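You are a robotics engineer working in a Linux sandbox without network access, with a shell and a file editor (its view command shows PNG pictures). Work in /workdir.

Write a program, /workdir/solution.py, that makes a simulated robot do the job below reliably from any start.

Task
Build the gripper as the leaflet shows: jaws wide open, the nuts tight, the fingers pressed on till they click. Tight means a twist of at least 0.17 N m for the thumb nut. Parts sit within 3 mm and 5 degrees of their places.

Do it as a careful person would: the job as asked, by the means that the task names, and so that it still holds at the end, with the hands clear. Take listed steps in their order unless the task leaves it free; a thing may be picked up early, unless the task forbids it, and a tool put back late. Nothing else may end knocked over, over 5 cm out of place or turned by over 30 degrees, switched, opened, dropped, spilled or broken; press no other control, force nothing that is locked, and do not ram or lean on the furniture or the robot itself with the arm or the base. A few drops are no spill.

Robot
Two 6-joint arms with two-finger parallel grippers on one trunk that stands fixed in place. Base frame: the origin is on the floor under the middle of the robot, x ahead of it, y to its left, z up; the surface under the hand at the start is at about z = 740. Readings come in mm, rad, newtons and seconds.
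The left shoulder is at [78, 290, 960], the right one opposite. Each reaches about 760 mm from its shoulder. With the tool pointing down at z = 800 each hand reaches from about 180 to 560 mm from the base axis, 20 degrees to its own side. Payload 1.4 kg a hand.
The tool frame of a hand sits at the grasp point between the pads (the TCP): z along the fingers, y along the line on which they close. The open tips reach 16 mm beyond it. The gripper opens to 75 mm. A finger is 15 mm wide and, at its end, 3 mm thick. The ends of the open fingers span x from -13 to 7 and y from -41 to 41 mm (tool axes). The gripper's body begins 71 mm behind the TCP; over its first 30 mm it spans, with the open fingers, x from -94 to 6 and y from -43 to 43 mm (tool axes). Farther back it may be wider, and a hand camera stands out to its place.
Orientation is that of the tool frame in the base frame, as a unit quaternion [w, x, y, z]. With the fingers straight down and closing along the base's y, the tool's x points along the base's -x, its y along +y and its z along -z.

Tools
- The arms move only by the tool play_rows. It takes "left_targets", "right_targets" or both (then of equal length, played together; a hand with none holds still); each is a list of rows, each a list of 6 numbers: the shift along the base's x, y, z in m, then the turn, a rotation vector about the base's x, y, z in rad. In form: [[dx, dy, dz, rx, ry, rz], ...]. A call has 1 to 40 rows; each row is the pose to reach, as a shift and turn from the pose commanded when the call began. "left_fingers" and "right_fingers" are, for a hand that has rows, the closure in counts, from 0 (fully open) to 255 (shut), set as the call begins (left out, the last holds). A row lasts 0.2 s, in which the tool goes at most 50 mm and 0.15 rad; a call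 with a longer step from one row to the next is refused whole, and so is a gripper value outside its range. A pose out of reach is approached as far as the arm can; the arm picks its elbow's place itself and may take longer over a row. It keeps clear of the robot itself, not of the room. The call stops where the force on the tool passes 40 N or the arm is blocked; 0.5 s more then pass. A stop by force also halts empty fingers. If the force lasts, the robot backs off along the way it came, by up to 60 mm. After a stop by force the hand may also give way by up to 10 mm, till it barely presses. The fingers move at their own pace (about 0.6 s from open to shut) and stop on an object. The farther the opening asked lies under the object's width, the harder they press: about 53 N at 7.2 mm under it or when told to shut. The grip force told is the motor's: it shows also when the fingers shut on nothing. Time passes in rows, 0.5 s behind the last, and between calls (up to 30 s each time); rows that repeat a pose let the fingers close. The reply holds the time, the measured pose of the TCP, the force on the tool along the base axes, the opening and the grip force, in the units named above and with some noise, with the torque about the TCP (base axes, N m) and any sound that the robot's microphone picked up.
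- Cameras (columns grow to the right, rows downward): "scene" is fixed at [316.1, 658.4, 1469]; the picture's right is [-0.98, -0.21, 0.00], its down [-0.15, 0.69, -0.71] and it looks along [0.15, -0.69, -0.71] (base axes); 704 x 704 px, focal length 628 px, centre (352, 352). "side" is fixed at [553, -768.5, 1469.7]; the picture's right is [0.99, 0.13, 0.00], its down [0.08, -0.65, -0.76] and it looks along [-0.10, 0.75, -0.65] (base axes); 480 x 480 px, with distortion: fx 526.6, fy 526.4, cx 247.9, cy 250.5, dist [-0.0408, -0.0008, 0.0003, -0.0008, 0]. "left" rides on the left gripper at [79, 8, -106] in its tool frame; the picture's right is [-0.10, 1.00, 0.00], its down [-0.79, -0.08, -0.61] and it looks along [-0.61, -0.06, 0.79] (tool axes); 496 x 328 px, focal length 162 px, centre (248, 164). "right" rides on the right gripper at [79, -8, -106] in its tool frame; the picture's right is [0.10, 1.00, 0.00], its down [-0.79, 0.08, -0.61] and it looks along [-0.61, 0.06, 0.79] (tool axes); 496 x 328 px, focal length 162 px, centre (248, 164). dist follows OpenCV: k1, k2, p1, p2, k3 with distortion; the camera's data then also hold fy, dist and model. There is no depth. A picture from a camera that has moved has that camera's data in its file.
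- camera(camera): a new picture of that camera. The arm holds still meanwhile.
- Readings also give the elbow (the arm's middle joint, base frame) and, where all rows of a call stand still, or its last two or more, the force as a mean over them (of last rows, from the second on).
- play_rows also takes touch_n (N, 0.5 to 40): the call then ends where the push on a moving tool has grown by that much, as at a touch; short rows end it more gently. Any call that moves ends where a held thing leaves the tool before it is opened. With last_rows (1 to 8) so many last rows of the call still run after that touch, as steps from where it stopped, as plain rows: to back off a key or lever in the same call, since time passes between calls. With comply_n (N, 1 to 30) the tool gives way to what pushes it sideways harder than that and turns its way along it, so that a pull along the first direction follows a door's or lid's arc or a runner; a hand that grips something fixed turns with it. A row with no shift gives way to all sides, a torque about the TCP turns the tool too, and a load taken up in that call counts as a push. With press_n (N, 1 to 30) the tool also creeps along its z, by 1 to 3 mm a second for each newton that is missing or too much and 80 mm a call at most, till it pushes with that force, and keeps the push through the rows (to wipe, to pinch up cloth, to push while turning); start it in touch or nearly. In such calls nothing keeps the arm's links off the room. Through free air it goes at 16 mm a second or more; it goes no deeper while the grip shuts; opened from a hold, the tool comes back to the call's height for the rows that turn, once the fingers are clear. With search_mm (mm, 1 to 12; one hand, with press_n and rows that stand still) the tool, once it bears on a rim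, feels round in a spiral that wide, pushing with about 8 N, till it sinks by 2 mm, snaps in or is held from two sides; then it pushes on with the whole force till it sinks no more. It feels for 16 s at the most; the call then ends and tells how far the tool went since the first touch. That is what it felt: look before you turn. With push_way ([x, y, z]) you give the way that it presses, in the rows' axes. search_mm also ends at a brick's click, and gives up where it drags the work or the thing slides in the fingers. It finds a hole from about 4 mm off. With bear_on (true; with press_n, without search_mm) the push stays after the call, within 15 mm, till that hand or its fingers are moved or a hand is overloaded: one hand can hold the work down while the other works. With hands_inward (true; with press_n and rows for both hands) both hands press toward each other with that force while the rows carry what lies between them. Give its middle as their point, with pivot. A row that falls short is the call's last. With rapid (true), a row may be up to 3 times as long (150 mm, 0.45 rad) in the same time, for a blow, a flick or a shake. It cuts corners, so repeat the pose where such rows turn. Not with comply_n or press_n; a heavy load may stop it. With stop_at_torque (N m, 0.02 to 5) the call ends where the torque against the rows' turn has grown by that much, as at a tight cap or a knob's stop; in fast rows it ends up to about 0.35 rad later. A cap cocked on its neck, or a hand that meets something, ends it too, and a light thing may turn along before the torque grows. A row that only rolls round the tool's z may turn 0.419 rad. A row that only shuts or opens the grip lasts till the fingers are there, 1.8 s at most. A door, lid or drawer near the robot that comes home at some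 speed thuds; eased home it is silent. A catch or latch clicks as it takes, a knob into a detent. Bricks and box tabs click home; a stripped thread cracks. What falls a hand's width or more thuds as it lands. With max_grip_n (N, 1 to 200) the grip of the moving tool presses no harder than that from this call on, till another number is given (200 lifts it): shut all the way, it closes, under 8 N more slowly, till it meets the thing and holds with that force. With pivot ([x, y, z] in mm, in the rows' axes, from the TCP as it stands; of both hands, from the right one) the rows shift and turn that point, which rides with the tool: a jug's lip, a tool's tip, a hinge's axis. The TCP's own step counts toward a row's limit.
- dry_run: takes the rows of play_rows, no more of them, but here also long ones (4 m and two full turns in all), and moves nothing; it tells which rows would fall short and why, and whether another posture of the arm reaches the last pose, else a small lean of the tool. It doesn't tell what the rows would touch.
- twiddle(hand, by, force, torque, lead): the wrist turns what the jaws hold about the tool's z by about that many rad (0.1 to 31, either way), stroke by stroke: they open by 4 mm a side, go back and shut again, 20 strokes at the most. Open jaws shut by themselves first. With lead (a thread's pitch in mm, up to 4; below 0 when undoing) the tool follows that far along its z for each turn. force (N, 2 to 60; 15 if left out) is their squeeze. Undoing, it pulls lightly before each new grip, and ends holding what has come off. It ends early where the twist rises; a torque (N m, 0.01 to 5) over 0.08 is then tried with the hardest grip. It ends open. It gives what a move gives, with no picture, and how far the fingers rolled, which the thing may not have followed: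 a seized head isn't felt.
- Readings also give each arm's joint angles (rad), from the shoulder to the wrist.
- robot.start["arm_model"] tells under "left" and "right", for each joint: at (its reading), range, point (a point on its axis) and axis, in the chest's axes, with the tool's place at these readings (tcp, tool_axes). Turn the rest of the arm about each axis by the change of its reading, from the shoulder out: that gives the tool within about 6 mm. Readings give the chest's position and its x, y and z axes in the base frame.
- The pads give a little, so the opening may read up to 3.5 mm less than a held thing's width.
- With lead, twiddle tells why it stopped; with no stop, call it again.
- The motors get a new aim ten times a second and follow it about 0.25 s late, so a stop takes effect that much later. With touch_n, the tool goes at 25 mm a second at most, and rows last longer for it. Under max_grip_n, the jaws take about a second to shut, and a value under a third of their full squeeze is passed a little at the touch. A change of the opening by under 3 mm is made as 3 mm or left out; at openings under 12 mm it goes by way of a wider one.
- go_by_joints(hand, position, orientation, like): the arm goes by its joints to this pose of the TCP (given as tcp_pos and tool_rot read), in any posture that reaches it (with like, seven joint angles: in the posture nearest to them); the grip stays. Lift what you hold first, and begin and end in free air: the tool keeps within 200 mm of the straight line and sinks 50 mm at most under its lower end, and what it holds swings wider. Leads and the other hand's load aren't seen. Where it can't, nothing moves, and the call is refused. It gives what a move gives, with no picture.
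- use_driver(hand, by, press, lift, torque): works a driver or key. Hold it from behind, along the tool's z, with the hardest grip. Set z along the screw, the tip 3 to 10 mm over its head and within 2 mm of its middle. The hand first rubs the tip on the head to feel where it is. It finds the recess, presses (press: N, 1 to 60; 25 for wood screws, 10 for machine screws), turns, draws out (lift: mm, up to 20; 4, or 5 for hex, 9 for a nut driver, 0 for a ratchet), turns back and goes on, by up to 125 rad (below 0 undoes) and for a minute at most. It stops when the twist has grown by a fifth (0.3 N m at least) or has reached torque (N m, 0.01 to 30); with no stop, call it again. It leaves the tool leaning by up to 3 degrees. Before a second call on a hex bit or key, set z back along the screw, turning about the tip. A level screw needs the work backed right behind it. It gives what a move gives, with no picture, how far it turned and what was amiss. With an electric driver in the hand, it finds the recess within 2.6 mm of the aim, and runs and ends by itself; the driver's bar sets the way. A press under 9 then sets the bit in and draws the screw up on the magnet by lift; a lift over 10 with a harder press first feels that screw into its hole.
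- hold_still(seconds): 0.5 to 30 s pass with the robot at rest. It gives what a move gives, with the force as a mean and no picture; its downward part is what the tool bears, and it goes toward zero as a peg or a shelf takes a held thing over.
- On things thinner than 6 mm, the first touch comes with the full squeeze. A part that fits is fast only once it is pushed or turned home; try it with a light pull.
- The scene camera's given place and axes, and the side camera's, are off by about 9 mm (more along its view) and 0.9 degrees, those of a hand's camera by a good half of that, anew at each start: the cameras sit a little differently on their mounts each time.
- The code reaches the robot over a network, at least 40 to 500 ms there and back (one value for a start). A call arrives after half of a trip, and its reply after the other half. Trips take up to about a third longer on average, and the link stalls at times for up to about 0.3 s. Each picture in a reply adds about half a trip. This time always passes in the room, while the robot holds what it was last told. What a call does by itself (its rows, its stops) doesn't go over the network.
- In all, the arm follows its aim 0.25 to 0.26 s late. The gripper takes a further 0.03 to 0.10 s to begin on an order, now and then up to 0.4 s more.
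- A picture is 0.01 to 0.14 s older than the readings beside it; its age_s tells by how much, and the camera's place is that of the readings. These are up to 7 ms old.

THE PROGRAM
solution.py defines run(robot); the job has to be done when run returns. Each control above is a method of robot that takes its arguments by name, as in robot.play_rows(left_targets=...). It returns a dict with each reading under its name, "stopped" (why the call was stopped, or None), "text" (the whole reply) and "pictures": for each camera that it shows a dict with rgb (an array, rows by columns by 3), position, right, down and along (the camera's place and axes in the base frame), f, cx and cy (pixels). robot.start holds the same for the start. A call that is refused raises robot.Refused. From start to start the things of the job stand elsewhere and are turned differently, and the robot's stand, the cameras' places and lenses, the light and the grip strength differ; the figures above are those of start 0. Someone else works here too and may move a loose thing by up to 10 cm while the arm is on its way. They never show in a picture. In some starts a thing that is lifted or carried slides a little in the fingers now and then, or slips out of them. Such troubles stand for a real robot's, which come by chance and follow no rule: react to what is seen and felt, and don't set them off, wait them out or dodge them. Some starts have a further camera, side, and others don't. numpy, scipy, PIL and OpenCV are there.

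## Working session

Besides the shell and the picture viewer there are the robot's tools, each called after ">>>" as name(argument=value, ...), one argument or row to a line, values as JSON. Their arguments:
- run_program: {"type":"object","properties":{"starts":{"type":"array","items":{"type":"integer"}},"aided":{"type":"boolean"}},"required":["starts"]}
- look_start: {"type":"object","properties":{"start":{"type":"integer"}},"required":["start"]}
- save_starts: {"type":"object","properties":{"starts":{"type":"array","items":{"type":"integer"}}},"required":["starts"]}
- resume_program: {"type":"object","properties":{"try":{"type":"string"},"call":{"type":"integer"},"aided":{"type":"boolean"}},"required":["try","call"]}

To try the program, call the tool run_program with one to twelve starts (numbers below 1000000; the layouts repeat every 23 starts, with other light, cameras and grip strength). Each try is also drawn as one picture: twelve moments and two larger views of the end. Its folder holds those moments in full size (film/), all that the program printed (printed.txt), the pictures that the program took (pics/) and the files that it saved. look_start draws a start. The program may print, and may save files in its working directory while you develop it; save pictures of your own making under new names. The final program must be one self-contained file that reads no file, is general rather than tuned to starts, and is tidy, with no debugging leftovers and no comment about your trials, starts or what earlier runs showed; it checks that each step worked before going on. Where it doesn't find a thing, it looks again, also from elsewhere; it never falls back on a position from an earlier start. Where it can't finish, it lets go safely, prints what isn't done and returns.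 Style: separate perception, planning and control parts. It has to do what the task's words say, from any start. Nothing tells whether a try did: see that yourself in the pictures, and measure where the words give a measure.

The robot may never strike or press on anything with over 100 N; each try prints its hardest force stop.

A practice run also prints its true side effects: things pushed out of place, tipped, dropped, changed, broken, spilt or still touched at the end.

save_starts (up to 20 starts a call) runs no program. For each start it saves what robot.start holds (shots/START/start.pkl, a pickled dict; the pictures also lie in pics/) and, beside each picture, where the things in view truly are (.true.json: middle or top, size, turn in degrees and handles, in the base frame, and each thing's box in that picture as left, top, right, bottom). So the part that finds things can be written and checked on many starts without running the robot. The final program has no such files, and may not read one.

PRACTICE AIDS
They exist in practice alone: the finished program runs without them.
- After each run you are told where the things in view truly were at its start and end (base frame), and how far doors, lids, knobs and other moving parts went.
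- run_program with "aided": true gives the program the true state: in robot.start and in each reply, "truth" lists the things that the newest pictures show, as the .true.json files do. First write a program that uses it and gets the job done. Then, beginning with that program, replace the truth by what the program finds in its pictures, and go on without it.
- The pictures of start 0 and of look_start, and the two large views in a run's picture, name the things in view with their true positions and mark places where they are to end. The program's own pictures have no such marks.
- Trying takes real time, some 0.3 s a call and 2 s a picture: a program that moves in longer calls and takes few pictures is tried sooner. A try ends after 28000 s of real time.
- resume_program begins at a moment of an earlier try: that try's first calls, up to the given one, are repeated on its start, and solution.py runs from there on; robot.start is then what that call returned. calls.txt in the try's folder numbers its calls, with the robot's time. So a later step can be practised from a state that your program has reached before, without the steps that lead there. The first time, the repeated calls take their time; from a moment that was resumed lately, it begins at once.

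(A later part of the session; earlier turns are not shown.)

```bash
cd /workdir; cat src/55_plan.py src/60_arm.py
```

```text
# ======================================================================================
# Planning: grips, free space, and the way of a part from where it lies to where it goes.
# ======================================================================================

PAD_CENTRE, JAW_TIP = np.array([-0.5, 0.0, 10.5]), np.array([1.25, 0.0, 15.6])
HOVER = 50.0


def box_points(*ranges, spacing=16.0):
    """Points on the surface of a box."""
    axes = [np.linspace(low, high, 2 + int((high - low) / spacing)) for low, high in ranges]
    grid = np.array(list(itertools.product(*axes)))
    return grid[((grid == grid.min(0)) | (grid == grid.max(0))).any(1)]


JAW_POINTS = JAWS[1].edges[::2, :3]
JAW_POINTS = np.r_[JAW_POINTS[JAW_POINTS[:, 2] > -50], JAWS[1].corners]
BODY_POINTS = np.concatenate([box_points((-30, 6), (-50, 50), (-70, -63)), box_points((-94, 6), (-43, 43), (-101, -71)),
                              box_points((-94, 6), (-52, 52), (-230, -101), spacing=30)])
CAMERA_POINTS = 17 * np.array([p / norm(p) for p in box_points((-1, 1), (-1, 1), (-1, 1), spacing=1.5)]) + (84, 0, -112)


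def jaw_points(opening):
    return np.r_[JAW_POINTS + (0, opening / 2, 0), JAW_POINTS * (1, -1, 1) - (0, opening / 2, 0)]


def body_points(side):
    return np.r_[BODY_POINTS, CAMERA_POINTS + (0, 8 * side, 0)]


class Terrain:
    """A map of the heights of some bodies over the table, one cell a millimetre."""

    ORIGIN, SIZE = np.array([0.0, -800.0]), (1000, 1600)

    def __init__(self, bodies):
        heights = np.zeros(self.SIZE, np.uint8)
        for corners in sorted((apply(frame, corners) for shape, frame in bodies for corners, _ in shape.solids), key=lambda c: c[:, 2].max()):
            cells = np.rint(16 * (corners[:, :2] - self.ORIGIN)[:, ::-1]).astype(np.int32)
            cv2.fillConvexPoly(heights, cv2.convexHull(cells), int(np.clip(2 * (corners[:, 2].max() - TABLE_Z), 0, 255)), cv2.LINE_8, 4)
        self._grown = {0: heights}

    def room(self, places):
        """The distance from each place on the table to the nearest body."""
        cells = np.rint(places - self.ORIGIN).astype(int)
        return cv2.distanceTransform(np.uint8(self._grown[0] == 0), cv2.DIST_L2, 5)[cells[:, 0], cells[:, 1]]

    def clearance(self, tools, points, margin):
        """For each tool pose: the least height of the points over what lies within `margin` of them."""
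        if margin not in self._grown:
            self._grown[margin] = grown(self._grown[0], margin)
        places = (tools[:, :3].astype(np.float32) @ np.c_[points, np.ones(len(points))].T.astype(np.float32))
        x, y = (np.clip(places[:, i] - self.ORIGIN[i] + 0.5, 0, self.SIZE[i] - 1).astype(int) for i in (0, 1))
        return (places[:, 2] - TABLE_Z - 0.5 * self._grown[margin][x, y]).min(1)


class Grip:
    """A way to hold a part: the tool's pose in the part's frame, the width between the jaws, and a cost."""

    def __init__(self, tool, width, cost):
        self.tool, self.width, self.cost = tool, width, cost


def make_grips(kind, holds):
    """All the ways of approach that keep the hand off the part.

    A hold is a point, a closing direction, a width, a cost, and the height in the part's frame down to which the jaws
    reach (None: the middle of the pads comes to the point)."""
    grips, outline = [], SHAPES[kind].edges[:, :3]
    for point, closing, width, cost, floor in holds:
        for sign, pitch in itertools.product((1, -1), range(-180, 180, 5) if floor is None else range(-55, 56, 5)):
            across = sign * np.array(closing, float)
            axes = np.array([np.cross(across, -UP), across, -UP]).T @ rot_y(pitch * DEG)
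            tool = pose(point - axes @ PAD_CENTRE, axes)
            if floor is not None:
                tool = raised(tool, floor - apply(tool, JAW_POINTS)[:, 2].min())
            x, y, z = apply(inverse(tool), outline).T
            levels, outside = (-62, -8.8, 4, 15.6), np.abs(y) - width / 2
            in_jaw = ((z < 16.5) & (x < 7) & (x > np.interp(z, levels, (-61, -24, -16, -4.5)))
                      & (outside > 0.7) & (outside < np.interp(z, levels, (38, 17, 15, 13))))
            if z.min() > -58 and not in_jaw.any():
                grips.append(Grip(tool, width, cost))
    return grips


X_AXIS, Y_AXIS = (1, 0, 0), (0, 1, 0)
GRIPS = {kind: make_grips(kind, holds) for kind, holds in {
    "palm": [((0, 0, 19), rot_z(turn * DEG)[1], 8, 0, DECK + 2) for turn in range(0, 180, 15)],
    "wheel": [((0, 0, 6), Y_AXIS, 20, 0, 0), ((0, 0, 6), Y_AXIS, 20, 4, None)],
    "pinion": [((0, 0, 6), rot_z(15 * DEG)[1], 34, 0, 0)],
    "rack": [((-46, 0, 20), Y_AXIS, 9.6, 0, 15), ((-46, 0, 27), X_AXIS, 11.6, 1, 23)] + [((x, 0, 6), Y_AXIS, 24, 2, 0) for x in (-14.5, 9, 32.5)],
    "keeper": [((x, 0, 3), Y_AXIS, 31, abs(x) / 10, -2.5) for x in (0, -15, 15)],
    "nut": [((0, 0, 9), Y_AXIS, 24, 0, 0), ((0, 0, 9), Y_AXIS, 24, 4, None)],
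    "finger": [((0, -8, 12), X_AXIS, 20, 0, 5), ((0, 12, 50), Y_AXIS, 16, 1, None), ((0, 0, 10), Y_AXIS, 42, 2, None)],
    "pad": [((0, 0, 14), closing, width, cost, floor) for closing, width in ((X_AXIS, 20), (Y_AXIS, 24)) for cost, floor in ((0, 0), (4, None))],
}.items()}

# How far the hand may tilt while it fits a part, and while it takes one from the table or leaves one there.
FITTING_TILT = {kind: angle * DEG for kind, angle in dict(wheel=30, pinion=30, rack=20, keeper=20, nut=1, finger=10, pad=10).items()}
TABLE_TILT = 55 * DEG
# Up to this distance from its shoulder a hand that points straight down can roll through its whole range.
TURNING_REACH = 482.0


def room_to_trunk(tools):
    """How far the wrist, the camera and the hand stay ahead of where they could meet the robot's own body."""
    points = np.array([(-44, 0, -166, 1), (79, 0, -106, 1), (0, 0, 0, 1), (-94, 0, -90, 1)])
    return (tools[..., 0, :] @ points.T - (207, 190, 202, 222)).min(-1)


def posture_costs(arm, tools):
    """How awkward each tool pose is for the arm, down there and hovering above; infinite if out of reach."""
    above = tools.copy()
    above[..., 2, 3] += HOVER
    joints = arm.solve(tools)
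    room = np.minimum(leeway(joints), leeway(arm.solve(above)))
    costs = 3 * ramp(room, 0.35, 0.05) ** 2 + 0.1 * joints[..., 5] ** 2 + 0.5 * joints[..., 4] ** 2
    return np.where((room > 0.05) & (room_to_trunk(tools) > 0), costs + ramp(room_to_trunk(tools), 20, 0), np.inf)


def grip_costs(arm, terrain, frames, grips, gape, steepest, give=0.0):
    """The cost of each grip (columns) on a part at each pose (rows), with the jaws open by `gape` beyond its width."""
    tools = np.array(frames)[:, None] @ np.array([grip.tool for grip in grips])[None]
    tilt = np.arccos(np.clip(-tools[..., 2, 2], -1, 1))
    costs = np.full(tilt.shape, np.inf)
    level = (tilt < steepest + 0.02) & (np.abs(tools[..., 2, 1]) < 0.15)
    costs[level] = posture_costs(arm, tools[level]) + (tilt[level] / (25 * DEG)) ** 2
    widths = np.array([grip.width for grip in grips])
    for width in set(widths):
        chosen = np.isfinite(costs) & (widths == width)
        jaws = jaw_points(width + gape)
        tight, roomy = (terrain.clearance(tools[chosen], jaws, margin) for margin in (1, 4))
        body = terrain.clearance(tools[chosen], body_points(arm.side), 10)
        costs[chosen] += np.where((tight > -0.6 - give) & (body > 3), 1.5 * ramp(roomy, -0.6, -3) + 2 * ramp(body, 15, 4), np.inf)
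    return costs


class Move:
    """One arm takes a part, with its frame taken as `start`, by a grip and brings it to a goal."""

    def __init__(self, cost, arm=None, grip=None, start=None, goal=None):
        self.cost, self.arm, self.grip, self.start, self.goal = cost, arm, grip, start, goal


class Goals:
    """Poses to which a part may be brought, the cost of going on from each, and how far the hand may tilt there."""

    def __init__(self, poses, steepest=TABLE_TILT, costs=0.0, final=False):
        self.poses, self.steepest, self.costs, self.final = np.array(poses), steepest, np.reshape(costs, (-1, 1)), final

    def leaving_costs(self, arm, terrain, kind, grips):
        costs = grip_costs(arm, terrain, self.poses, grips, 6, self.steepest, 2.5 * (kind == "keeper")) + self.costs
        if self.final and kind == "nut":
            costs[norm(self.poses[:, :2, 3] - shoulder(arm.side)[:2], axis=1) > TURNING_REACH] = np.inf
        return costs


def move_costs(arm, terrain, kind, starts, goals):
    """The cost of taking the part at each start (rows) with each grip (columns) to the best goal, and each grip's best goal."""
    grips = GRIPS[kind]
    leaving = goals.leaving_costs(arm, terrain, kind, grips)
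    usable = np.flatnonzero(np.isfinite(leaving).any(0))
    totals = np.full((len(starts), len(grips)), np.inf)
    if len(usable):
        totals[:, usable] = grip_costs(arm, terrain, starts, [grips[i] for i in usable], 12, TABLE_TILT)
    return totals + leaving.min(0) + [grip.cost for grip in grips], leaving.argmin(0)


def best_move(arms, terrain, part, goals):
    """The cheapest move by one of the arms that brings the part to one of the goals, or None."""
    best, starts = Move(np.inf), [part.pose @ turn for turn in SYMMETRIES[part.kind]]
    for arm in arms:
        totals, goal = move_costs(arm, terrain, part.kind, starts, goals)
        start, grip = np.unravel_index(totals.argmin(), totals.shape)
        if totals[start, grip] < best.cost:
            best = Move(totals[start, grip], arm, GRIPS[part.kind][grip], starts[start], goals.poses[goal[grip]])
    return best if best.arm else None


RELAY_PLACES = [(440, 300), (440, -300), (390, 170), (390, -170), (470, 0)]


def elbow_room(kind):
    return norm(SHAPES[kind].high - SHAPES[kind].low) / 2 + 20


def resting_places(terrain, kind, rests):
    """Poses in which a part could be left on free spots of the table; each row holds poses that look the same."""
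    grid = np.array(list(itertools.product(range(260, 561, 15), range(-520, 521, 15))))
    grid = grid[terrain.room(grid) > elbow_room(kind)]
    spots = {tuple(grid[norm(grid - wish, axis=1).argmin()]) for wish in RELAY_PLACES if len(grid)}
    copies = SYMMETRIES[kind][::max(1, len(SYMMETRIES[kind]) // 4)]
    return np.array([[pose((*spot, 0)) @ turn @ RESTS[kind][index][0] @ copy for copy in copies]
                     for spot in sorted(spots) for turn in turns(18) for index in rests]).reshape(-1, len(copies), 4, 4)


def stages(arms, terrain, kind, seats):
    """The goals for a part, nearest to its seat first: the seats, places one move before them, places two moves before them."""
    goals = Goals([seat @ turn for seat in seats for turn in SYMMETRIES[kind]], FITTING_TILT[kind], final=True)
    yield goals
    for rests in ([0], range(1 if kind == "keeper" else len(RESTS[kind]))):
        places = resting_places(terrain, kind, rests)
        poses = places.reshape(-1, 4, 4)
        onward = np.min([move_costs(arm, terrain, kind, poses, goals)[0].min(1) for arm in arms], 0)
        onward = np.repeat(onward.reshape(places.shape[:2]).min(1), places.shape[1])
        if not np.isfinite(onward).any():
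            return
        goals = Goals(poses[np.isfinite(onward)], costs=2 * onward[np.isfinite(onward)])
        yield goals


class Drag:
    """The shut jaws come down at `tool`, behind or on a part that no grip reaches, and draw it along by `shift`."""

    def __init__(self, cost, arm=None, tool=None, shift=None):
        self.cost, self.arm, self.tool, self.shift = cost, arm, tool, shift


def plan_drag(arms, terrain, part, length=66.0):
    best, middle, own = Drag(np.inf), part.middle(), Terrain([(part.shape, part.pose)])
    outline, top = part.shape.edges[:, :3], apply(part.pose, part.shape.corners)[:, 2].max()
    angles = np.array(list(itertools.product(range(10, 71, 4), range(-105, 106, 35)))) * DEG
    for arm, swerve in itertools.product(arms, np.array([0, -20, 20, -40, 40]) * DEG):
        way = rot_z(heading(shoulder(arm.side) - middle) + swerve)[:, 0]
        if terrain.clearance(np.array([shifted(part.pose, way * far) for far in np.linspace(20, length, 5)]), outline, 4).min() < -3:
            continue
        ahead, aside, _ = ((apply(part.pose, outline) - middle) @ rot_z(heading(way))).T
        extent = -ahead[np.abs(aside) < 4].min()
        for behind in np.arange(0, extent + 16, 3):
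            tip = np.r_[(middle - way * behind)[:2], top + 30]
            tools = np.array([tool_at(arm.side, tip, *each) @ pose(-JAW_TIP) for each in angles])
            drop = own.clearance(tools, jaw_points(0), 1)
            tools[:, 2, 3] -= drop
            ends = tools.copy()
            ends[:, :3, 3] += way * length
            free = np.all([terrain.clearance(at, points, margin) > least for at in (tools, ends)
                           for points, margin, least in ((jaw_points(0), 4, -1), (body_points(arm.side), 10, 6))], 0)
            hook = np.clip(drop - 30, 0, 8)
            costs = posture_costs(arm, tools) + posture_costs(arm, ends) + angles[:, 0] + 3 * abs(swerve) + behind / 20
            costs = np.where(free, costs - hook / 2 + max(0, extent - behind) / 3, np.inf)
            if costs.min() < best.cost:
                best = Drag(costs.min(), arm, tools[costs.argmin()], way * length)
    return best if best.arm else None


def sites(world):
    """Poses of the palm at which a hand can work straight down on all of it, best first, each with the parts in its way."""
    poses = [world.palm] + [pose((x, y, TABLE_Z), rot_z(turn * DEG))
                            for x, y, turn in itertools.product(range(315, 421, 15), range(-200, 201, 20), range(0, 180, 15))]
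    poses = np.array(poses)
    spots = poses[:, :2] @ np.array([(x, y, 0, 1) for x, y in STUDS + [(-55, -18), (55, 18)]]).T
    reached = sum(norm(spots - shoulder(side)[:2, None], axis=1) < TURNING_REACH - 12 for side in (1, -1)) * (spots[:, 0] > 280)
    costs = np.where(reached > 0, 0.6 * (2 - reached), np.inf).sum(1) + norm(poses[:, :2, 3] - (345, 0), axis=1) / 200

    def in_the_way(shape, frame, margin):
        local = (apply(frame, shape.edges[::3, :3])[None] - poses[:, None, :3, 3]) @ poses[:, :3, :3]
        return (np.abs(local[..., :2]) < PALM.high[:2] + margin).all(2).any(1)

    blocking = np.array([in_the_way(part.shape, part.pose, 18) for part in world.loose]).reshape(-1, len(poses))
    blocking[:, 0] = False
    costs += 2 * blocking.sum(0) + 2 * (np.arange(len(poses)) > 0)
    if world.stand is not None:
        costs[1:][in_the_way(STAND, world.stand, 45)[1:]] = np.inf
    for index in np.argsort(costs)[:np.isfinite(costs).sum()]:
        yield poses[index], [part for part, blocks in zip(world.loose, blocking[:, index]) if blocks]


def transit(arm, terrain, goal, load=np.zeros((0, 3))):
    """A joint path to `goal`, arched by the shoulder as much as the hand and its load need to stay clear."""
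    points = np.r_[jaw_points(arm.opening)[::3], body_points(arm.side), load]
    start, change = arm.joints, goal - arm.joints
    way = displacement(arm.place_of(start), arm.place_of(goal))
    count = 2 + int(max(norm(way[:3]) / 38, norm(way[3:]) / 0.12, np.abs(change).max() / 0.12))
    shares = np.linspace(0, 1, count + 3)
    ends = terrain.clearance(np.array([arm.place_of(start), arm.place_of(goal)]), points, 15).min()
    for arch in np.arange(0, 0.6, 0.06):
        path = start + change * ramp(shares, 0.1 * (arch > 0), 1 - 0.1 * (arch > 0))[:, None]
        path[:, 1] -= arch * ramp(np.minimum(shares, 1 - shares), 0, 0.25)
        if terrain.clearance(np.array([arm.place_of(joints) for joints in path]), points, 15).min() > min(20, ends - 2):
            break
    return list(path[1:])


def viewpoint(arm, terrain, point, distance, tilt=0.0, roll=0.0, lean=0.0):
    """The tool pose nearest to the wished angles from which the camera has `point` well in view."""
    sight = arm.mount[:3, 3] + distance * np.array([-0.3, 0, 0.954])
    angles = np.array(list(itertools.product(range(-20, 61, 10), range(-100, 101, 20), (-20, 0, 20)))) * DEG
    tools = np.array([tool_at(arm.side, point, *each) @ pose(-sight) for each in angles])
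    costs = posture_costs(arm, tools) + (((angles - (tilt, roll, lean)) / (0.25, 0.5, 0.2)) ** 2).sum(1)
    costs[terrain.clearance(tools, np.r_[jaw_points(arm.opening), body_points(arm.side)], 20) < 30] = np.inf
    return tools[costs.argmin()] if np.isfinite(costs.min()) else None


# ======================================================================================
# Control, part 1: one arm with soft, sticky joints, its hand and its camera.
# ======================================================================================

FRICTION = np.array([6, 25, 13, 13, 11, 12]) / 1000
SAG = np.array([0, 4, 3.5, 0, 0, 0]) / 1000
BACKLASH = np.array([2.5, 0, 0, 0, 2.5, 0]) / 1000
STIFFNESS = np.array([80, 80, 80, 12, 10, 10]) * 1000.0
RUN_UP = np.array([-18, 0, 0, 0, 36, -24]) / 1000
RUN_UP_HEIGHT = 24.0
WIDEST = 75.0


class Arm:
    """Poses that go in and out are true ones: `errors` holds the offsets of the joints and of the tool."""

    def __init__(self, robot, name):
        self.robot, self.name, self.side = robot, name, SIDES[name]
        self.errors, self.direction, self.pushing = np.zeros(12), np.zeros(6), 0
        self.lead = {1: FRICTION - SAG, -1: -FRICTION - SAG}
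        self.read(robot.start)
        self.mount = inverse(self.tool()) @ camera_pose(robot.start["pictures"][name])
        self.command, self.in_step, self.partner = self.tool(), False, None

    def read(self, reply):
        angles, side = reply[self.name + "_joint angles"], self.side
        rounded = np.array([-side * angles[0], angles[1], angles[3], angles[4], side * (angles[5] - math.pi / 2), -side * angles[6]])
        miss = reply[self.name + "_tcp_pos"] - forward(side, rounded)[:3, 3]
        self.joints = rounded + np.linalg.lstsq(jacobian(side, rounded)[:3], miss, rcond=0.05)[0]
        self.opening = reply[self.name + "_grip_width"]
        self.force = np.array(reply.get(self.name + "_mean force", reply[self.name + "_ft_force"]))
        self.torque = np.array(reply[self.name + "_ft_torque"])
        self.stopped, self.heard = reply.get("stopped"), str(reply.get("heard", ""))
        self.fell_short = "out of reach" in reply.get("text", "")

    def tool(self, errors=None):
        errors = self.errors if errors is None else errors
        return forward(self.side, self.joints + errors[:6] - BACKLASH * self.direction) @ twist(errors[6:])

    def solve(self, tools):
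        return backward(self.side, tools @ inverse(twist(self.errors[6:]))) - self.errors[:6]

    def place_of(self, joints):
        return forward(self.side, joints + self.errors[:6]) @ twist(self.errors[6:])

    def picture(self):
        tool = self.tool()
        picture = Picture(self.robot.camera(camera=self.name)["pictures"][self.name], tool @ self.mount)
        picture.hand = hand_bodies(self.side, self.opening, tool)
        return picture

    def deflection(self, joints, force, torque=(0, 0, 0)):
        """How far the joints' commands must lead for the tool to exert a force in N and a torque in N m."""
        return jacobian(self.side, joints).T @ np.r_[force, 1000 * np.asarray(torque)] / STIFFNESS

    def guess_command(self):
        """After a call that moved the command by itself: infer it from the motors' load."""
        self.command, self.in_step = forward(self.side, self.joints - self.deflection(self.joints, self.force, self.torque)), False

    def get_in_step(self):
        """In free air: give an absolute command, so that the command is known exactly again."""
        if not self.in_step:
            here = forward(self.side, self.joints - SAG)
            x, y, z, w = Rotation.from_matrix(here[:3, :3]).as_quat().tolist()
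            try:
                self.read(self.robot.go_by_joints(hand=self.name, position=here[:3, 3].tolist(), orientation=[w, x, y, z]))
                self.command, self.in_step = here, True
            except self.robot.Refused:
                self.guess_command()

    def play(self, poses, opening=None, **options):
        """Send commanded poses as rows. Tells whether all of them were played."""
        rows, last, pace = [], self.command, 3 if options.get("rapid") else 1
        for goal in poses:
            step = displacement(last, goal)
            count = 1 + int(max(norm(step[:3]) / 48, norm(step[3:]) / 0.145) / pace)
            rows, last = rows + [blend(last, goal, (i + 1) / count) for i in range(count)], goal
        if opening is not None:
            options[self.name + "_fingers"] = int(np.clip(round(255 * (1 - opening / WIDEST)), 0, 255))
        for first in range(0, len(rows), 40):
            chunk = rows[first:first + 40]
            options[self.name + "_targets"] = [(displacement(self.command, row) / (1000, 1000, 1000, 1, 1, 1)).tolist() for row in chunk]
            self.read(self.robot.play_rows(**options))
            self.command = chunk[-1]
            if self.stopped:
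                self.command = forward(self.side, self.joints)
                self.in_step = self.partner.in_step = False
                return False
            if self.fell_short:
                self.guess_command()
                return False
        return True

    def follow(self, path, opening=None, pushes=None, **options):
        """Move the joints through a path, one row each; the commands lead by the friction and by the `pushes` in N."""
        last, lead, poses = self.resting(), -SAG, []
        for joints, push in zip(path, pushes or [0] * len(path)):
            moving = np.abs(joints - last) > 5e-4
            self.direction = np.where(moving, np.sign(joints - last), self.direction)
            lead = np.where(moving, np.where(self.direction > 0, self.lead[1], self.lead[-1]), lead)
            poses.append(forward(self.side, joints + BACKLASH * self.direction + lead + (self.deflection(joints, -push * UP) if push else 0)))
            last = joints
        done = self.play(poses, opening, **options)
        self.pushing = pushes[-1] if pushes and done else 0
        return done

    def line(self, target, start=None, step=35.0):
        """The joint path of a straight move."""
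        start = self.tool() if start is None else start
        way = displacement(start, target)
        count = 1 + int(max(norm(way[:3]) / step, norm(way[3:]) / 0.11))
        return self.reachable([blend(start, target, (i + 1) / count) for i in range(count)])

    def reachable(self, tools):
        path = self.solve(np.array(tools))
        return [joints for joints, room in zip(path, leeway(path + self.errors[:6])) if room > -0.1]

    def descent(self, target, clear, beyond=0.0):
        """A joint path down onto a pose. All joints have a run-up, and from the height `clear` on it is straight."""
        heights = np.r_[np.linspace(clear + RUN_UP_HEIGHT, clear, 5), np.linspace(clear, -beyond, 2 + int((clear + beyond) / 6))[1:]]
        path = self.solve(np.array([raised(target, height) for height in heights]))
        path += RUN_UP * ramp(heights, clear, clear + RUN_UP_HEIGHT)[:, None]
        return list(path[~np.isnan(path).any(1)])

    def land(self, target, clear=0.0, beyond=0.0, lead_in=None, opening=None):
        """Come down on a pose in one steady move, which lets the joints slide rather than stick and slip."""
        path = self.descent(target, clear, beyond)
        if lead_in is None:
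            lead_in = self.line(self.place_of(path[0]))
        return self.follow(lead_in + path + path[-1:], opening)

    def learn_friction(self, target):
        """After a landing in free air: take part of each joint's miss into its lead."""
        miss = np.clip(self.resting() - self.solve(target), -0.008, 0.008)
        for sign in (1, -1):
            self.lead[sign] = self.lead[sign] - 0.25 * np.nan_to_num(miss) * (self.direction == sign)

    def overtravel(self):
        """How far to aim beyond a contact to be sure of a light push in spite of the shoulder's friction."""
        return 0.024 * norm((self.tool()[:3, 3] - shoulder(self.side))[:2])

    def resting(self):
        return self.joints - BACKLASH * self.direction

    def push(self, force, joints=None, opening=None, **options):
        """Change the downward push to `force` in steps of 4 N, with the joints aimed at one place."""
        pushes = list(np.linspace(self.pushing, force, 2 + int(abs(force - self.pushing) / 4))[1:]) + [force] * 2
        return self.follow([self.resting() if joints is None else joints] * len(pushes), opening, pushes, **options)

    def set_jaws(self, opening, **options):
        """Open or shut with the arm relaxed, so that it can give way to what the jaws meet."""
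        if self.pushing > 9:
            self.push(4)
        return self.follow([self.resting()] * 3, opening, **options)
```

```bash
cd /workdir; cat src/70_skills.py src/75_fitting.py
```

```text
# ======================================================================================
# Control, part 2: looking, picking, putting down and dragging.
# ======================================================================================

CALIBRATION_VIEWS = [(230, 0, 0, 0), (200, 0, 60, 0), (200, 0, -60, 0), (170, 30, 0, 20), (170, 30, 0, -20), (170, 0, 0, 0)]
SEARCH_PLACES = [(x, y) for x in (330, 480, 640) for y in (0, 220, -220, 440, -440)]
PAD_GIVE = 1.4


class Trouble(Exception):
    """A step did not work out; the table has to be looked at anew."""


class Replan(Exception):
    """A close look showed that the plan for a step does not fit."""


class Load:
    """A part in a hand, with its pose in the tool frame."""

    def __init__(self, arm, part, frame):
        self.arm, self.part, self.pose, self.width = arm, part, frame, arm.opening

    def body(self):
        return self.part.shape, self.arm.tool() @ self.pose

    def points(self):
        return apply(self.pose, self.part.shape.edges[::4, :3])

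    def tool_for(self, frame):
        return frame @ inverse(self.pose)

    def slipped_out(self):
        return self.arm.opening < self.width - 3


class Handler:
    """Both arms, what they know of the table, and the part that one of them holds."""

    def __init__(self, robot):
        self.robot = robot
        self.arms = [Arm(robot, name) for name in SIDES]
        self.arms[0].partner, self.arms[1].partner = self.arms[::-1]
        self.world = World(self.arms)
        self.load, self.scene_correction = None, np.eye(4)

    def terrain(self, without=None):
        return Terrain(self.world.bodies(self.load.part if self.load else without))

    def check(self, done, arm):
        if self.load and self.load.slipped_out():
            raise Trouble(f"the {self.load.part.kind} slipped out")
        if not done:
            raise Trouble(arm.stopped or "a pose was out of reach")

    def path_to(self, arm, goal):
        if arm.partner.tool()[0, 3] > 230:
            self.park(arm.partner)
        arm.get_in_step()
        return transit(arm, self.terrain(), goal, *([self.load.points()] if self.load else []))

    def travel(self, arm, tool, opening=None):
        path = self.path_to(arm, arm.solve(tool))
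        self.check(arm.follow(path + path[-1:], opening), arm)

    def hover(self, arm, tool, opening=None):
        """Go to a pose in free air and land on it precisely."""
        path = arm.descent(tool, 0)
        if not path:
            raise Replan
        self.check(arm.land(tool, lead_in=self.path_to(arm, path[0]), opening=opening), arm)
        arm.learn_friction(tool)
        log("hover", displacement(tool, arm.tool()) * (1, 1, 1, 57, 57, 57))

    def rise(self, arm):
        self.check(arm.follow(arm.line(raised(arm.tool(), HOVER), step=20)), arm)

    def park(self, arm):
        if arm.tool()[0, 3] > 200:
            arm.get_in_step()
            arm.follow(transit(arm, self.terrain(), arm.solve(tool_at(arm.side, (170, 525 * arm.side, 950)))), WIDEST)

    def view(self, arm, point, *wishes):
        """A picture of a point by the arm's camera, or None if it has no viewpoint for that."""
        tool = viewpoint(arm, self.terrain(), point, *wishes)
        if tool is None:
            return None
        self.travel(arm, tool, WIDEST)
        return arm.picture()

    def scene(self):
        for arm in self.arms:
            self.park(arm)
        data = self.robot.camera(camera="scene")["pictures"]["scene"]
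        return Picture(data, self.scene_correction @ camera_pose(data))

    def calibrate(self, arm, views):
        """Look at the palm from several sides. Tells how many of the pictures showed it."""
        seen = 0
        for distance, *angles in views:
            picture = self.view(arm, self.world.palm[:3, 3] + DECK * UP, distance, *np.array(angles) * DEG)
            seen += picture is not None and self.world.see_palm(arm, picture) is not None
            keep("calib", picture, arm, self.world.bodies())
        log("errors", arm.name, seen, arm.errors * np.r_[[1000] * 6, 1, 1, 1, 57, 57, 57], self.world.calibration.state[:3])
        return seen

    def sweep(self, near=None):
        """Pictures of the whole table by the hands' cameras, beginning near a place."""
        for place in sorted(SEARCH_PLACES, key=lambda place: -place[1] if near is None else norm(near[:2] - place)):
            picture = self.view(self.arms[int(place[1] < 0)], np.r_[place, TABLE_Z], 240)
            if picture is not None:
                yield picture

    def see_closely(self, arm, part):
        """The part's pose as the hand's camera shows it, and the camera's place. The neighbours are seen too."""
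        picture, expected = arm.picture(), part.pose
        if part.kind == "palm" or part in self.world.fitted:
            palm = self.see_palm(arm, picture)
            frame = palm if part.kind == "palm" else palm @ self.world.see_fitted(picture, palm, part).pose
            return frame, picture.camera[:3, 3]
        fit = self.world.see_loose(picture)[part]
        keep("part", picture, arm, self.world.bodies())
        if fit is None:
            if part not in self.world.loose:
                raise Replan
            self.world.loose.remove(part)
            raise Trouble(f"the {part.kind} is not where it was")
        log("part", part.kind, fit.agreement, fit.samples, displacement(expected, fit.pose) * (1, 1, 1, 57, 57, 57))
        return fit.pose, picture.camera[:3, 3]

    def see_palm(self, arm, picture):
        palm = self.world.see_palm(arm, picture, [self.load.body()] if self.load else [])
        if palm is None:
            keep("nopalm", picture, arm, self.world.bodies())
            raise Trouble("the palm is not seen")
        return palm

    def see_load(self, picture):
        """Refine the pose of the part in the jaws; if it seems to have slid, search more widely."""
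        load, tool = self.load, self.load.arm.tool()
        pads, offset = tool @ pose(PAD_CENTRE), inverse(pose(PAD_CENTRE)) @ load.pose
        body, flat = [(load.part.shape, offset)], load.part.kind in ("wheel", "pinion", "nut", "pad")
        fit = fit_pose(picture, body, pads, spread((1.2, 0.25, 0.4 if flat else 1.5), (0.3, 1.0, 0.3)), reaches=(3, 2, 2))
        log("load", fit.agreement, fit.samples, untwist(inverse(pads) @ fit.pose) * (1, 1, 1, 57, 57, 57))
        if not fit.good(0.75):
            slid = fit_pose(picture, body, pads, spread((4, 0.25, 4), (0.3, 6, 0.3)), search=10, reaches=(5, 3, 2), tries=3)
            log("slid?", slid.agreement, slid.samples, untwist(inverse(pads) @ slid.pose) * (1, 1, 1, 57, 57, 57))
            if slid.agreement > fit.agreement + 0.15:
                fit = slid
        if fit.good(0.7):
            load.pose = inverse(tool) @ fit.pose @ offset

    def take(self, part, move):
        """Shut the jaws on a part."""
        arm, grip = move.arm, move.grip
        loose = part in self.world.loose
        if loose:
            part.pose = move.start
        self.hover(arm, raised(move.start @ grip.tool, HOVER), WIDEST)
        frame, eye = self.see_closely(arm, part)
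        if part.kind == "palm" and frame[:3, 0] @ move.start[:3, 0] < 0:
            frame = frame @ HALF_TURN
        if gap(frame, move.start) > 25 or loose and np.isinf(grip_costs(arm, self.terrain(part), [part.pose], [grip], 12, TABLE_TILT, 0.5)):
            raise Replan
        lowest = apply(move.start @ grip.tool, JAW_POINTS)[:, 2].min() - TABLE_Z
        for _ in range(4):
            target = frame @ grip.tool
            self.check(arm.land(target, clear=14, beyond=arm.overtravel() * (lowest < 2.5), opening=grip.width + 14), arm)
            rise = arm.tool()[2, 3] - target[2, 3] + lowest
            if lowest < 2.5 and abs(rise) < 7:
                sight = apply(frame, part.shape.middle) - eye
                frame = shifted(frame, sight * rise / sight[2])
            miss = target[:3, :3].T @ displacement(frame @ grip.tool, arm.tool())[:3]
            log("landed", rise, miss, arm.force)
            if abs(miss[1]) < 3 and norm(miss[::2]) < 2.2:
                break
        if norm(miss) > 7:
            raise Trouble(f"the jaws did not get around the {part.kind}")
        arm.set_jaws(0, max_grip_n=200)
        log("closed", arm.opening, grip.width)
        if abs(arm.opening + PAD_GIVE - grip.width) > 3:
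            raise Trouble(f"the jaws did not shut on the {part.kind} as they should")
        offset = untwist(inverse(frame @ grip.tool) @ arm.tool()) * (1, 0, 1, 0, 1, 0)
        self.load = Load(arm, part, inverse(grip.tool @ twist(offset)))
        if loose:
            self.world.loose.remove(part)

    def let_go(self):
        load, self.load = self.load, None
        load.arm.set_jaws(load.width + 9)
        self.rise(load.arm)

    def put_down(self, goal):
        load, arm, part = self.load, self.load.arm, self.load.part
        self.hover(arm, raised(load.tool_for(goal), 30))
        picture = arm.picture()
        if part.kind != "palm":
            self.see_load(picture)
            self.world.see_loose(picture, [load.body()])
        keep("load", picture, arm, self.world.bodies() + [load.body()])
        if self.terrain().clearance(goal[None], part.shape.edges[:, :3], 6)[0] < -2:
            raise Trouble("the spot is not free")
        self.check(arm.land(load.tool_for(goal), beyond=0.7 * arm.overtravel()), arm)
        log("put", displacement(goal, load.body()[1]) * (1, 1, 1, 57, 57, 57), arm.force)
        part.lay(pose(load.body()[1][:3, 3], goal[:3, :3]))
        if part.kind == "palm":
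            self.world.calibration.move_palm(part.pose)
        else:
            self.world.loose.append(part)
        self.let_go()

    def drag(self, part, plan):
        """Draw a part that no grip reaches towards the robot, with the shut jaws lightly pressed down behind or on it."""
        arm, expected = plan.arm, part.pose
        self.hover(arm, raised(plan.tool, 45), 36)
        frame, _ = self.see_closely(arm, part)
        plan = plan_drag([arm], self.terrain(part), part)
        if plan is None or gap(frame, expected) > 25:
            raise Replan
        self.hover(arm, raised(plan.tool, 25), 0)
        self.check(arm.land(plan.tool, clear=10, beyond=0.7 * arm.overtravel()), arm)
        log("hook", displacement(plan.tool, arm.tool()) * (1, 1, 1, 57, 57, 57), arm.force)
        path = arm.line(shifted(plan.tool, plan.shift), plan.tool, step=4)
        self.check(arm.follow(path, pushes=[3] * len(path)), arm)
        log("dragged", displacement(shifted(plan.tool, plan.shift), arm.tool()) * (1, 1, 1, 57, 57, 57), arm.force)
        part.pose = shifted(part.pose, 0.85 * plan.shift)
        self.check(arm.follow(arm.line(raised(shifted(arm.tool(), -0.1 * plan.shift), 20), step=10)), arm)
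        self.hover(arm, raised(arm.tool(), 30), WIDEST)
        self.see_closely(arm, part)


# ======================================================================================
# Control, part 3: fitting parts to the palm.
# ======================================================================================

# Height over its seat at which a part first needs to be in line, and at which it is clear of everything.
ENTRY = {"wheel": (11.8, 30), "pinion": (13.5, 18), "rack": (12, 17), "keeper": (15.6, 20), "nut": (9.0, 14), "finger": (14.9, 19), "pad": (22.8, 27)}
DITHER = [(0, 0), (0, 0), (0.9, 0), (-0.9, 0), (0, 0.9), (0, -0.9)]
STROKE, THREAD_PITCH, THREAD_LENGTH, NUT_GAPE = 1.8, 1.0, 5.5, 31.0
NUT_TWIST, WRIST_FRICTION = 0.25, 0.065  # N m; the task asks for 0.17


class Fitter(Handler):
    def aim(self, place):
        """Look at the held part and its place. Gives the palm's pose and the place as it suits the parts around it."""
        world, load = self.world, self.load
        picture = load.arm.picture()
        palm = self.see_palm(load.arm, picture)
        self.see_load(picture)
        keep("both", picture, load.arm, world.bodies() + [load.body()], seen=palm)
        kind = load.part.kind
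        if kind == "rack":
            mate = ([part for part in world.fitted if part.kind == "rack"] or [part for part in world.fitted if part.kind == "pinion"])[0]
            found = world.see_fitted(picture, palm, mate, [load.body()]).pose
            x = travel_of(found) if mate.kind == "rack" else 6.3 + wrap(2.7 - 15 * wrap(heading(found[:, 0]), 30 * DEG), TOOTH_PITCH)
            log("rack x", x)
            place = pose((min(x, RACK_STOP - 0.7) * np.sign(place[1, 3]), *place[1:3, 3]), place[:3, :3])
        elif kind in BEARERS:
            bearer, offset = BEARERS[kind]
            host = min((part for part in world.fitted if part.kind == bearer), key=lambda part: gap(part.pose @ offset, place))
            fit = world.see_fitted(picture, palm, host, [load.body()])
            if fit.good(0.3):
                place, host.pose = fit.pose @ inverse(host.pose) @ place, fit.pose
        return palm, place

    def height_over(self, seat):
        return (inverse(seat) @ self.load.body()[1])[2, 3]

    def peck(self, place):
        """Come down on the place, looking anew after each miss, until the held part has entered. Gives the place and its seat."""
        load, arm = self.load, self.load.arm
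        entry, clear = ENTRY[load.part.kind]
        depth = 1.7 if load.part.kind == "nut" else 3.5
        self.hover(arm, raised(load.tool_for(self.world.palm @ place), clear + 5))
        palm, place = self.aim(place)
        for dither in DITHER:
            seat = palm @ place
            above = load.tool_for(raised(shifted(seat, (*dither, 0)), entry))
            self.check(arm.land(above, clear - entry, beyond=arm.overtravel()), arm)
            log("peck", displacement(place, inverse(palm) @ load.body()[1]) * (1, 1, 1, 57, 57, 57), arm.force)
            if self.height_over(seat) > entry - 6:
                palm, place = self.aim(place)
                log("seen", displacement(place, inverse(palm) @ load.body()[1]) * (1, 1, 1, 57, 57, 57))
            if self.height_over(palm @ place) < entry - depth:
                return place, palm @ place
        raise Trouble(f"the {load.part.kind} did not enter")

    def lower(self, seat, push):
        """Bring the held part straight down to its seat with a push of so many N. Tells how far above it ends."""
        arm = self.load.arm
        path = arm.line(raised(arm.tool(), -max(self.height_over(seat), 0)), step=5)
        pushes = list(np.linspace(arm.pushing or 4, push, len(path) + 1)) + [push]
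        self.check(arm.follow(path + path[-1:] * 2, pushes=pushes), arm)
        log("lowered", push, displacement(seat, self.load.body()[1]) * (1, 1, 1, 57, 57, 57), arm.force)
        return self.height_over(seat)

    def insert(self, place):
        """Fit the held part at a place in the palm's frame."""
        load, arm, part = self.load, self.load.arm, self.load.part
        if part.kind == "nut":
            copies = np.array([place @ turn for turn in SYMMETRIES["nut"]])
            place = copies[np.nanargmin(np.abs(arm.solve(load.tool_for(self.world.palm @ copies))[:, 5] + STROKE - 0.3))]
        place, seat = self.peck(place)
        if part.kind == "nut":
            self.check(self.turn(arm, load.body()[1][:3, 3], arm.tool(), STROKE - arm.joints[5], 6), arm)
            log("first turn", displacement(seat, load.body()[1]) * (1, 1, 1, 57, 57, 57), arm.force, arm.torque)
        elif part.kind in BEARERS:
            self.press_home(seat)
        elif all(self.lower(seat, push) > 2.5 for push in (6, 11)):
            raise Trouble(f"the {part.kind} did not go all the way down")
        part.pose = raised(place, THREAD_LENGTH * (part.kind == "nut"))
        self.world.fitted.append(part)
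        if part.kind == "rack" and not self.world.open_places("rack"):
            self.push_out(part)
        self.let_go()
        self.verify(arm, part)

    def press_home(self, seat):
        arm, part = self.load.arm, self.load.part
        self.lower(seat, 6)
        joints = arm.solve(raised(arm.tool(), -max(self.height_over(seat), 0)))
        for force in (12, 16, 20, 24, 28):
            done = arm.push(force, joints)
            log("press", force, displacement(seat, self.load.body()[1]) * (1, 1, 1, 57, 57, 57), arm.force, arm.heard)
            if arm.heard:
                part.fast = True
                return
            if not done or gap(seat, self.load.body()[1]) > 7:
                break
        part.fast = part.kind == "pad" and self.height_over(seat) < 2
        if not part.fast:
            raise Trouble(f"the {part.kind} did not click")

    def push_out(self, rack):
        """With the jaws on a rack or on what it bears: slide it to its stop."""
        arm, palm = self.load.arm, self.world.palm
        way = palm[:3, 0] * np.sign(rack.pose[1, 3]) * (RACK_STOP + 1.5 - travel_of(rack.pose))
        arm.push(0)
        path = arm.line(shifted(arm.tool(), way), step=1.5)
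        self.check(arm.follow(path + path[-1:]), arm)
        for each in self.world.fitted:
            if each.kind == "rack":
                self.world.slide_rack(each, RACK_STOP - 0.3)

    def widen(self):
        """Open the built gripper's jaws by sliding a rack, or the finger on it, to its stop."""
        world = self.world
        racks = sorted((part for part in world.fitted if part.kind == "rack"), key=lambda rack: travel_of(rack.pose))
        for rack in racks:
            handle = next((part for part in world.fitted if part.kind == "finger" and part.pose[0, 3] * rack.pose[1, 3] > 0), rack)
            now = world.palm @ handle.pose
            move = best_move(self.arms, self.terrain(handle), Part(handle.kind, now), Goals([now], FITTING_TILT["wheel"]))
            if move:
                self.take(handle, move)
                self.push_out(rack)
                self.let_go()
                return self.verify(move.arm, handle)
        raise Trouble("no rack can be gripped")

    def verify(self, arm, part):
        """With the hand above a part that was fitted: see that it sits at its place, and how far out the racks are."""
        world = self.world
        arm.set_jaws(WIDEST)
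        picture = arm.picture()
        palm = self.see_palm(arm, picture)
        for rack in (each for each in world.fitted if each.kind == "rack"):
            fit = world.see_fitted(picture, palm, rack)
            if fit.good(0.35, 30):
                world.slide_rack(rack, travel_of(fit.pose))
        fit = world.see_fitted(picture, palm, part, slack=3)
        keep("verify", picture, arm, world.bodies(), seen=palm)
        if fit.share > 0.3 and fit.likeness < 0.2:
            world.fitted.remove(part)
            raise Trouble(f"the {part.kind} is not at its place")

    def turn(self, arm, centre, start, angle, push, **options):
        """Turn the tool from `start` clockwise about the vertical through `centre`."""
        shares = np.linspace(0, 1, 2 + int(abs(angle) / 0.135))[1:]
        path = arm.reachable([pose(centre, rot_z(-angle * share)) @ pose(-centre) @ start for share in shares])
        return arm.follow(path + path[-1:], pushes=[push] * (len(path) + 1), **options)

    def over_nut(self, arm, nut, roll):
        """The tool pose at which the tips of the jaws hold a nut by the upper part of its rim."""
        return tool_at(arm.side, (self.world.palm @ nut.pose)[:3, 3] + UP * (JAW_TIP[2] + 7), 0, roll) @ pose((1, 0, 0))

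    def regrip(self, arm, nut, roll, squeeze, push):
        """Open the jaws around a nut, roll back, shut them and press down. Gives the tool's pose."""
        start, centre = self.over_nut(arm, nut, roll), (self.world.palm @ nut.pose)[:3, 3]
        angle = wrap(heading(self.over_nut(arm, nut, 0)[:, 0]) - heading(arm.tool()[:, 0])) - roll
        if abs(angle) > 0.1:
            arm.set_jaws(NUT_GAPE)
            arm.get_in_step()
            self.check(self.turn(arm, centre, self.over_nut(arm, nut, roll + angle), -angle, 0), arm)
        log("back", displacement(start, arm.tool()) * (1, 1, 1, 57, 57, 57))
        self.check(arm.follow([arm.solve(start)] * 8, 0, [0] * 4 + [push / 2] + [push] * 3, max_grip_n=squeeze), arm)
        if abs(arm.opening + PAD_GIVE - 2 * nut.shape.high[0]) > 3:
            raise Trouble("the jaws did not shut on the nut")
        return start

    def tighten(self, arm, nut):
        """Turn a nut on in small steps. Tells whether it then resisted with the twist that is wanted."""
        start, centre, twists = self.regrip(arm, nut, -1.0, 200, 12), (self.world.palm @ nut.pose)[:3, 3], []
        for angle in np.arange(0.08, 2.0, 0.08):
            self.check(self.turn(arm, centre, pose(centre, rot_z(0.08 - angle)) @ pose(-centre) @ start, 0.08, 12), arm)
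            twists.append(arm.torque[2] - WRIST_FRICTION)
            if len(twists) > 1 and np.mean(twists[-2:]) > NUT_TWIST:
                break
        log("twists", np.array(twists), displacement(start, arm.tool())[:3], arm.force)
        return np.mean(twists[-2:]) > NUT_TWIST

    def screw(self, nut):
        """Run a nut down its stud, a few strokes between two looks, and tighten it when it meets the keeper."""
        world = self.world
        arm = min(self.arms, key=lambda arm: norm((world.palm @ nut.pose)[:2, 3] - shoulder(arm.side)[:2]))
        self.hover(arm, raised(self.over_nut(arm, nut, -STROKE), 25), WIDEST)
        picture = arm.picture()
        palm = self.see_palm(arm, picture)
        keep("screw", picture, arm, world.bodies(), seen=palm)
        world.see_fitted(picture, palm, nut, slack=3)
        self.check(arm.land(self.over_nut(arm, nut, -STROKE), clear=12, opening=NUT_GAPE), arm)
        for _ in range(4):
            start = self.regrip(arm, nut, -STROKE, 25, 7)
            free = self.turn(arm, (world.palm @ nut.pose)[:3, 3], start, 2 * STROKE, 7, stop_at_torque=0.15)
            log("stroke", nut.pose[2, 3], displacement(start, arm.tool())[:3], arm.force, arm.torque, arm.opening)
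            nut.pose[2, 3] = max(PLACES["nut"][0][2, 3], nut.pose[2, 3] - THREAD_PITCH * STROKE / math.pi)
            if not free and self.tighten(arm, nut):
                nut.fast, nut.pose[2, 3] = True, PLACES["nut"][0][2, 3]
                break
        arm.set_jaws(NUT_GAPE, max_grip_n=200)
        arm.get_in_step()
        self.rise(arm)
        if nut.fast:
            self.verify(arm, nut)
```

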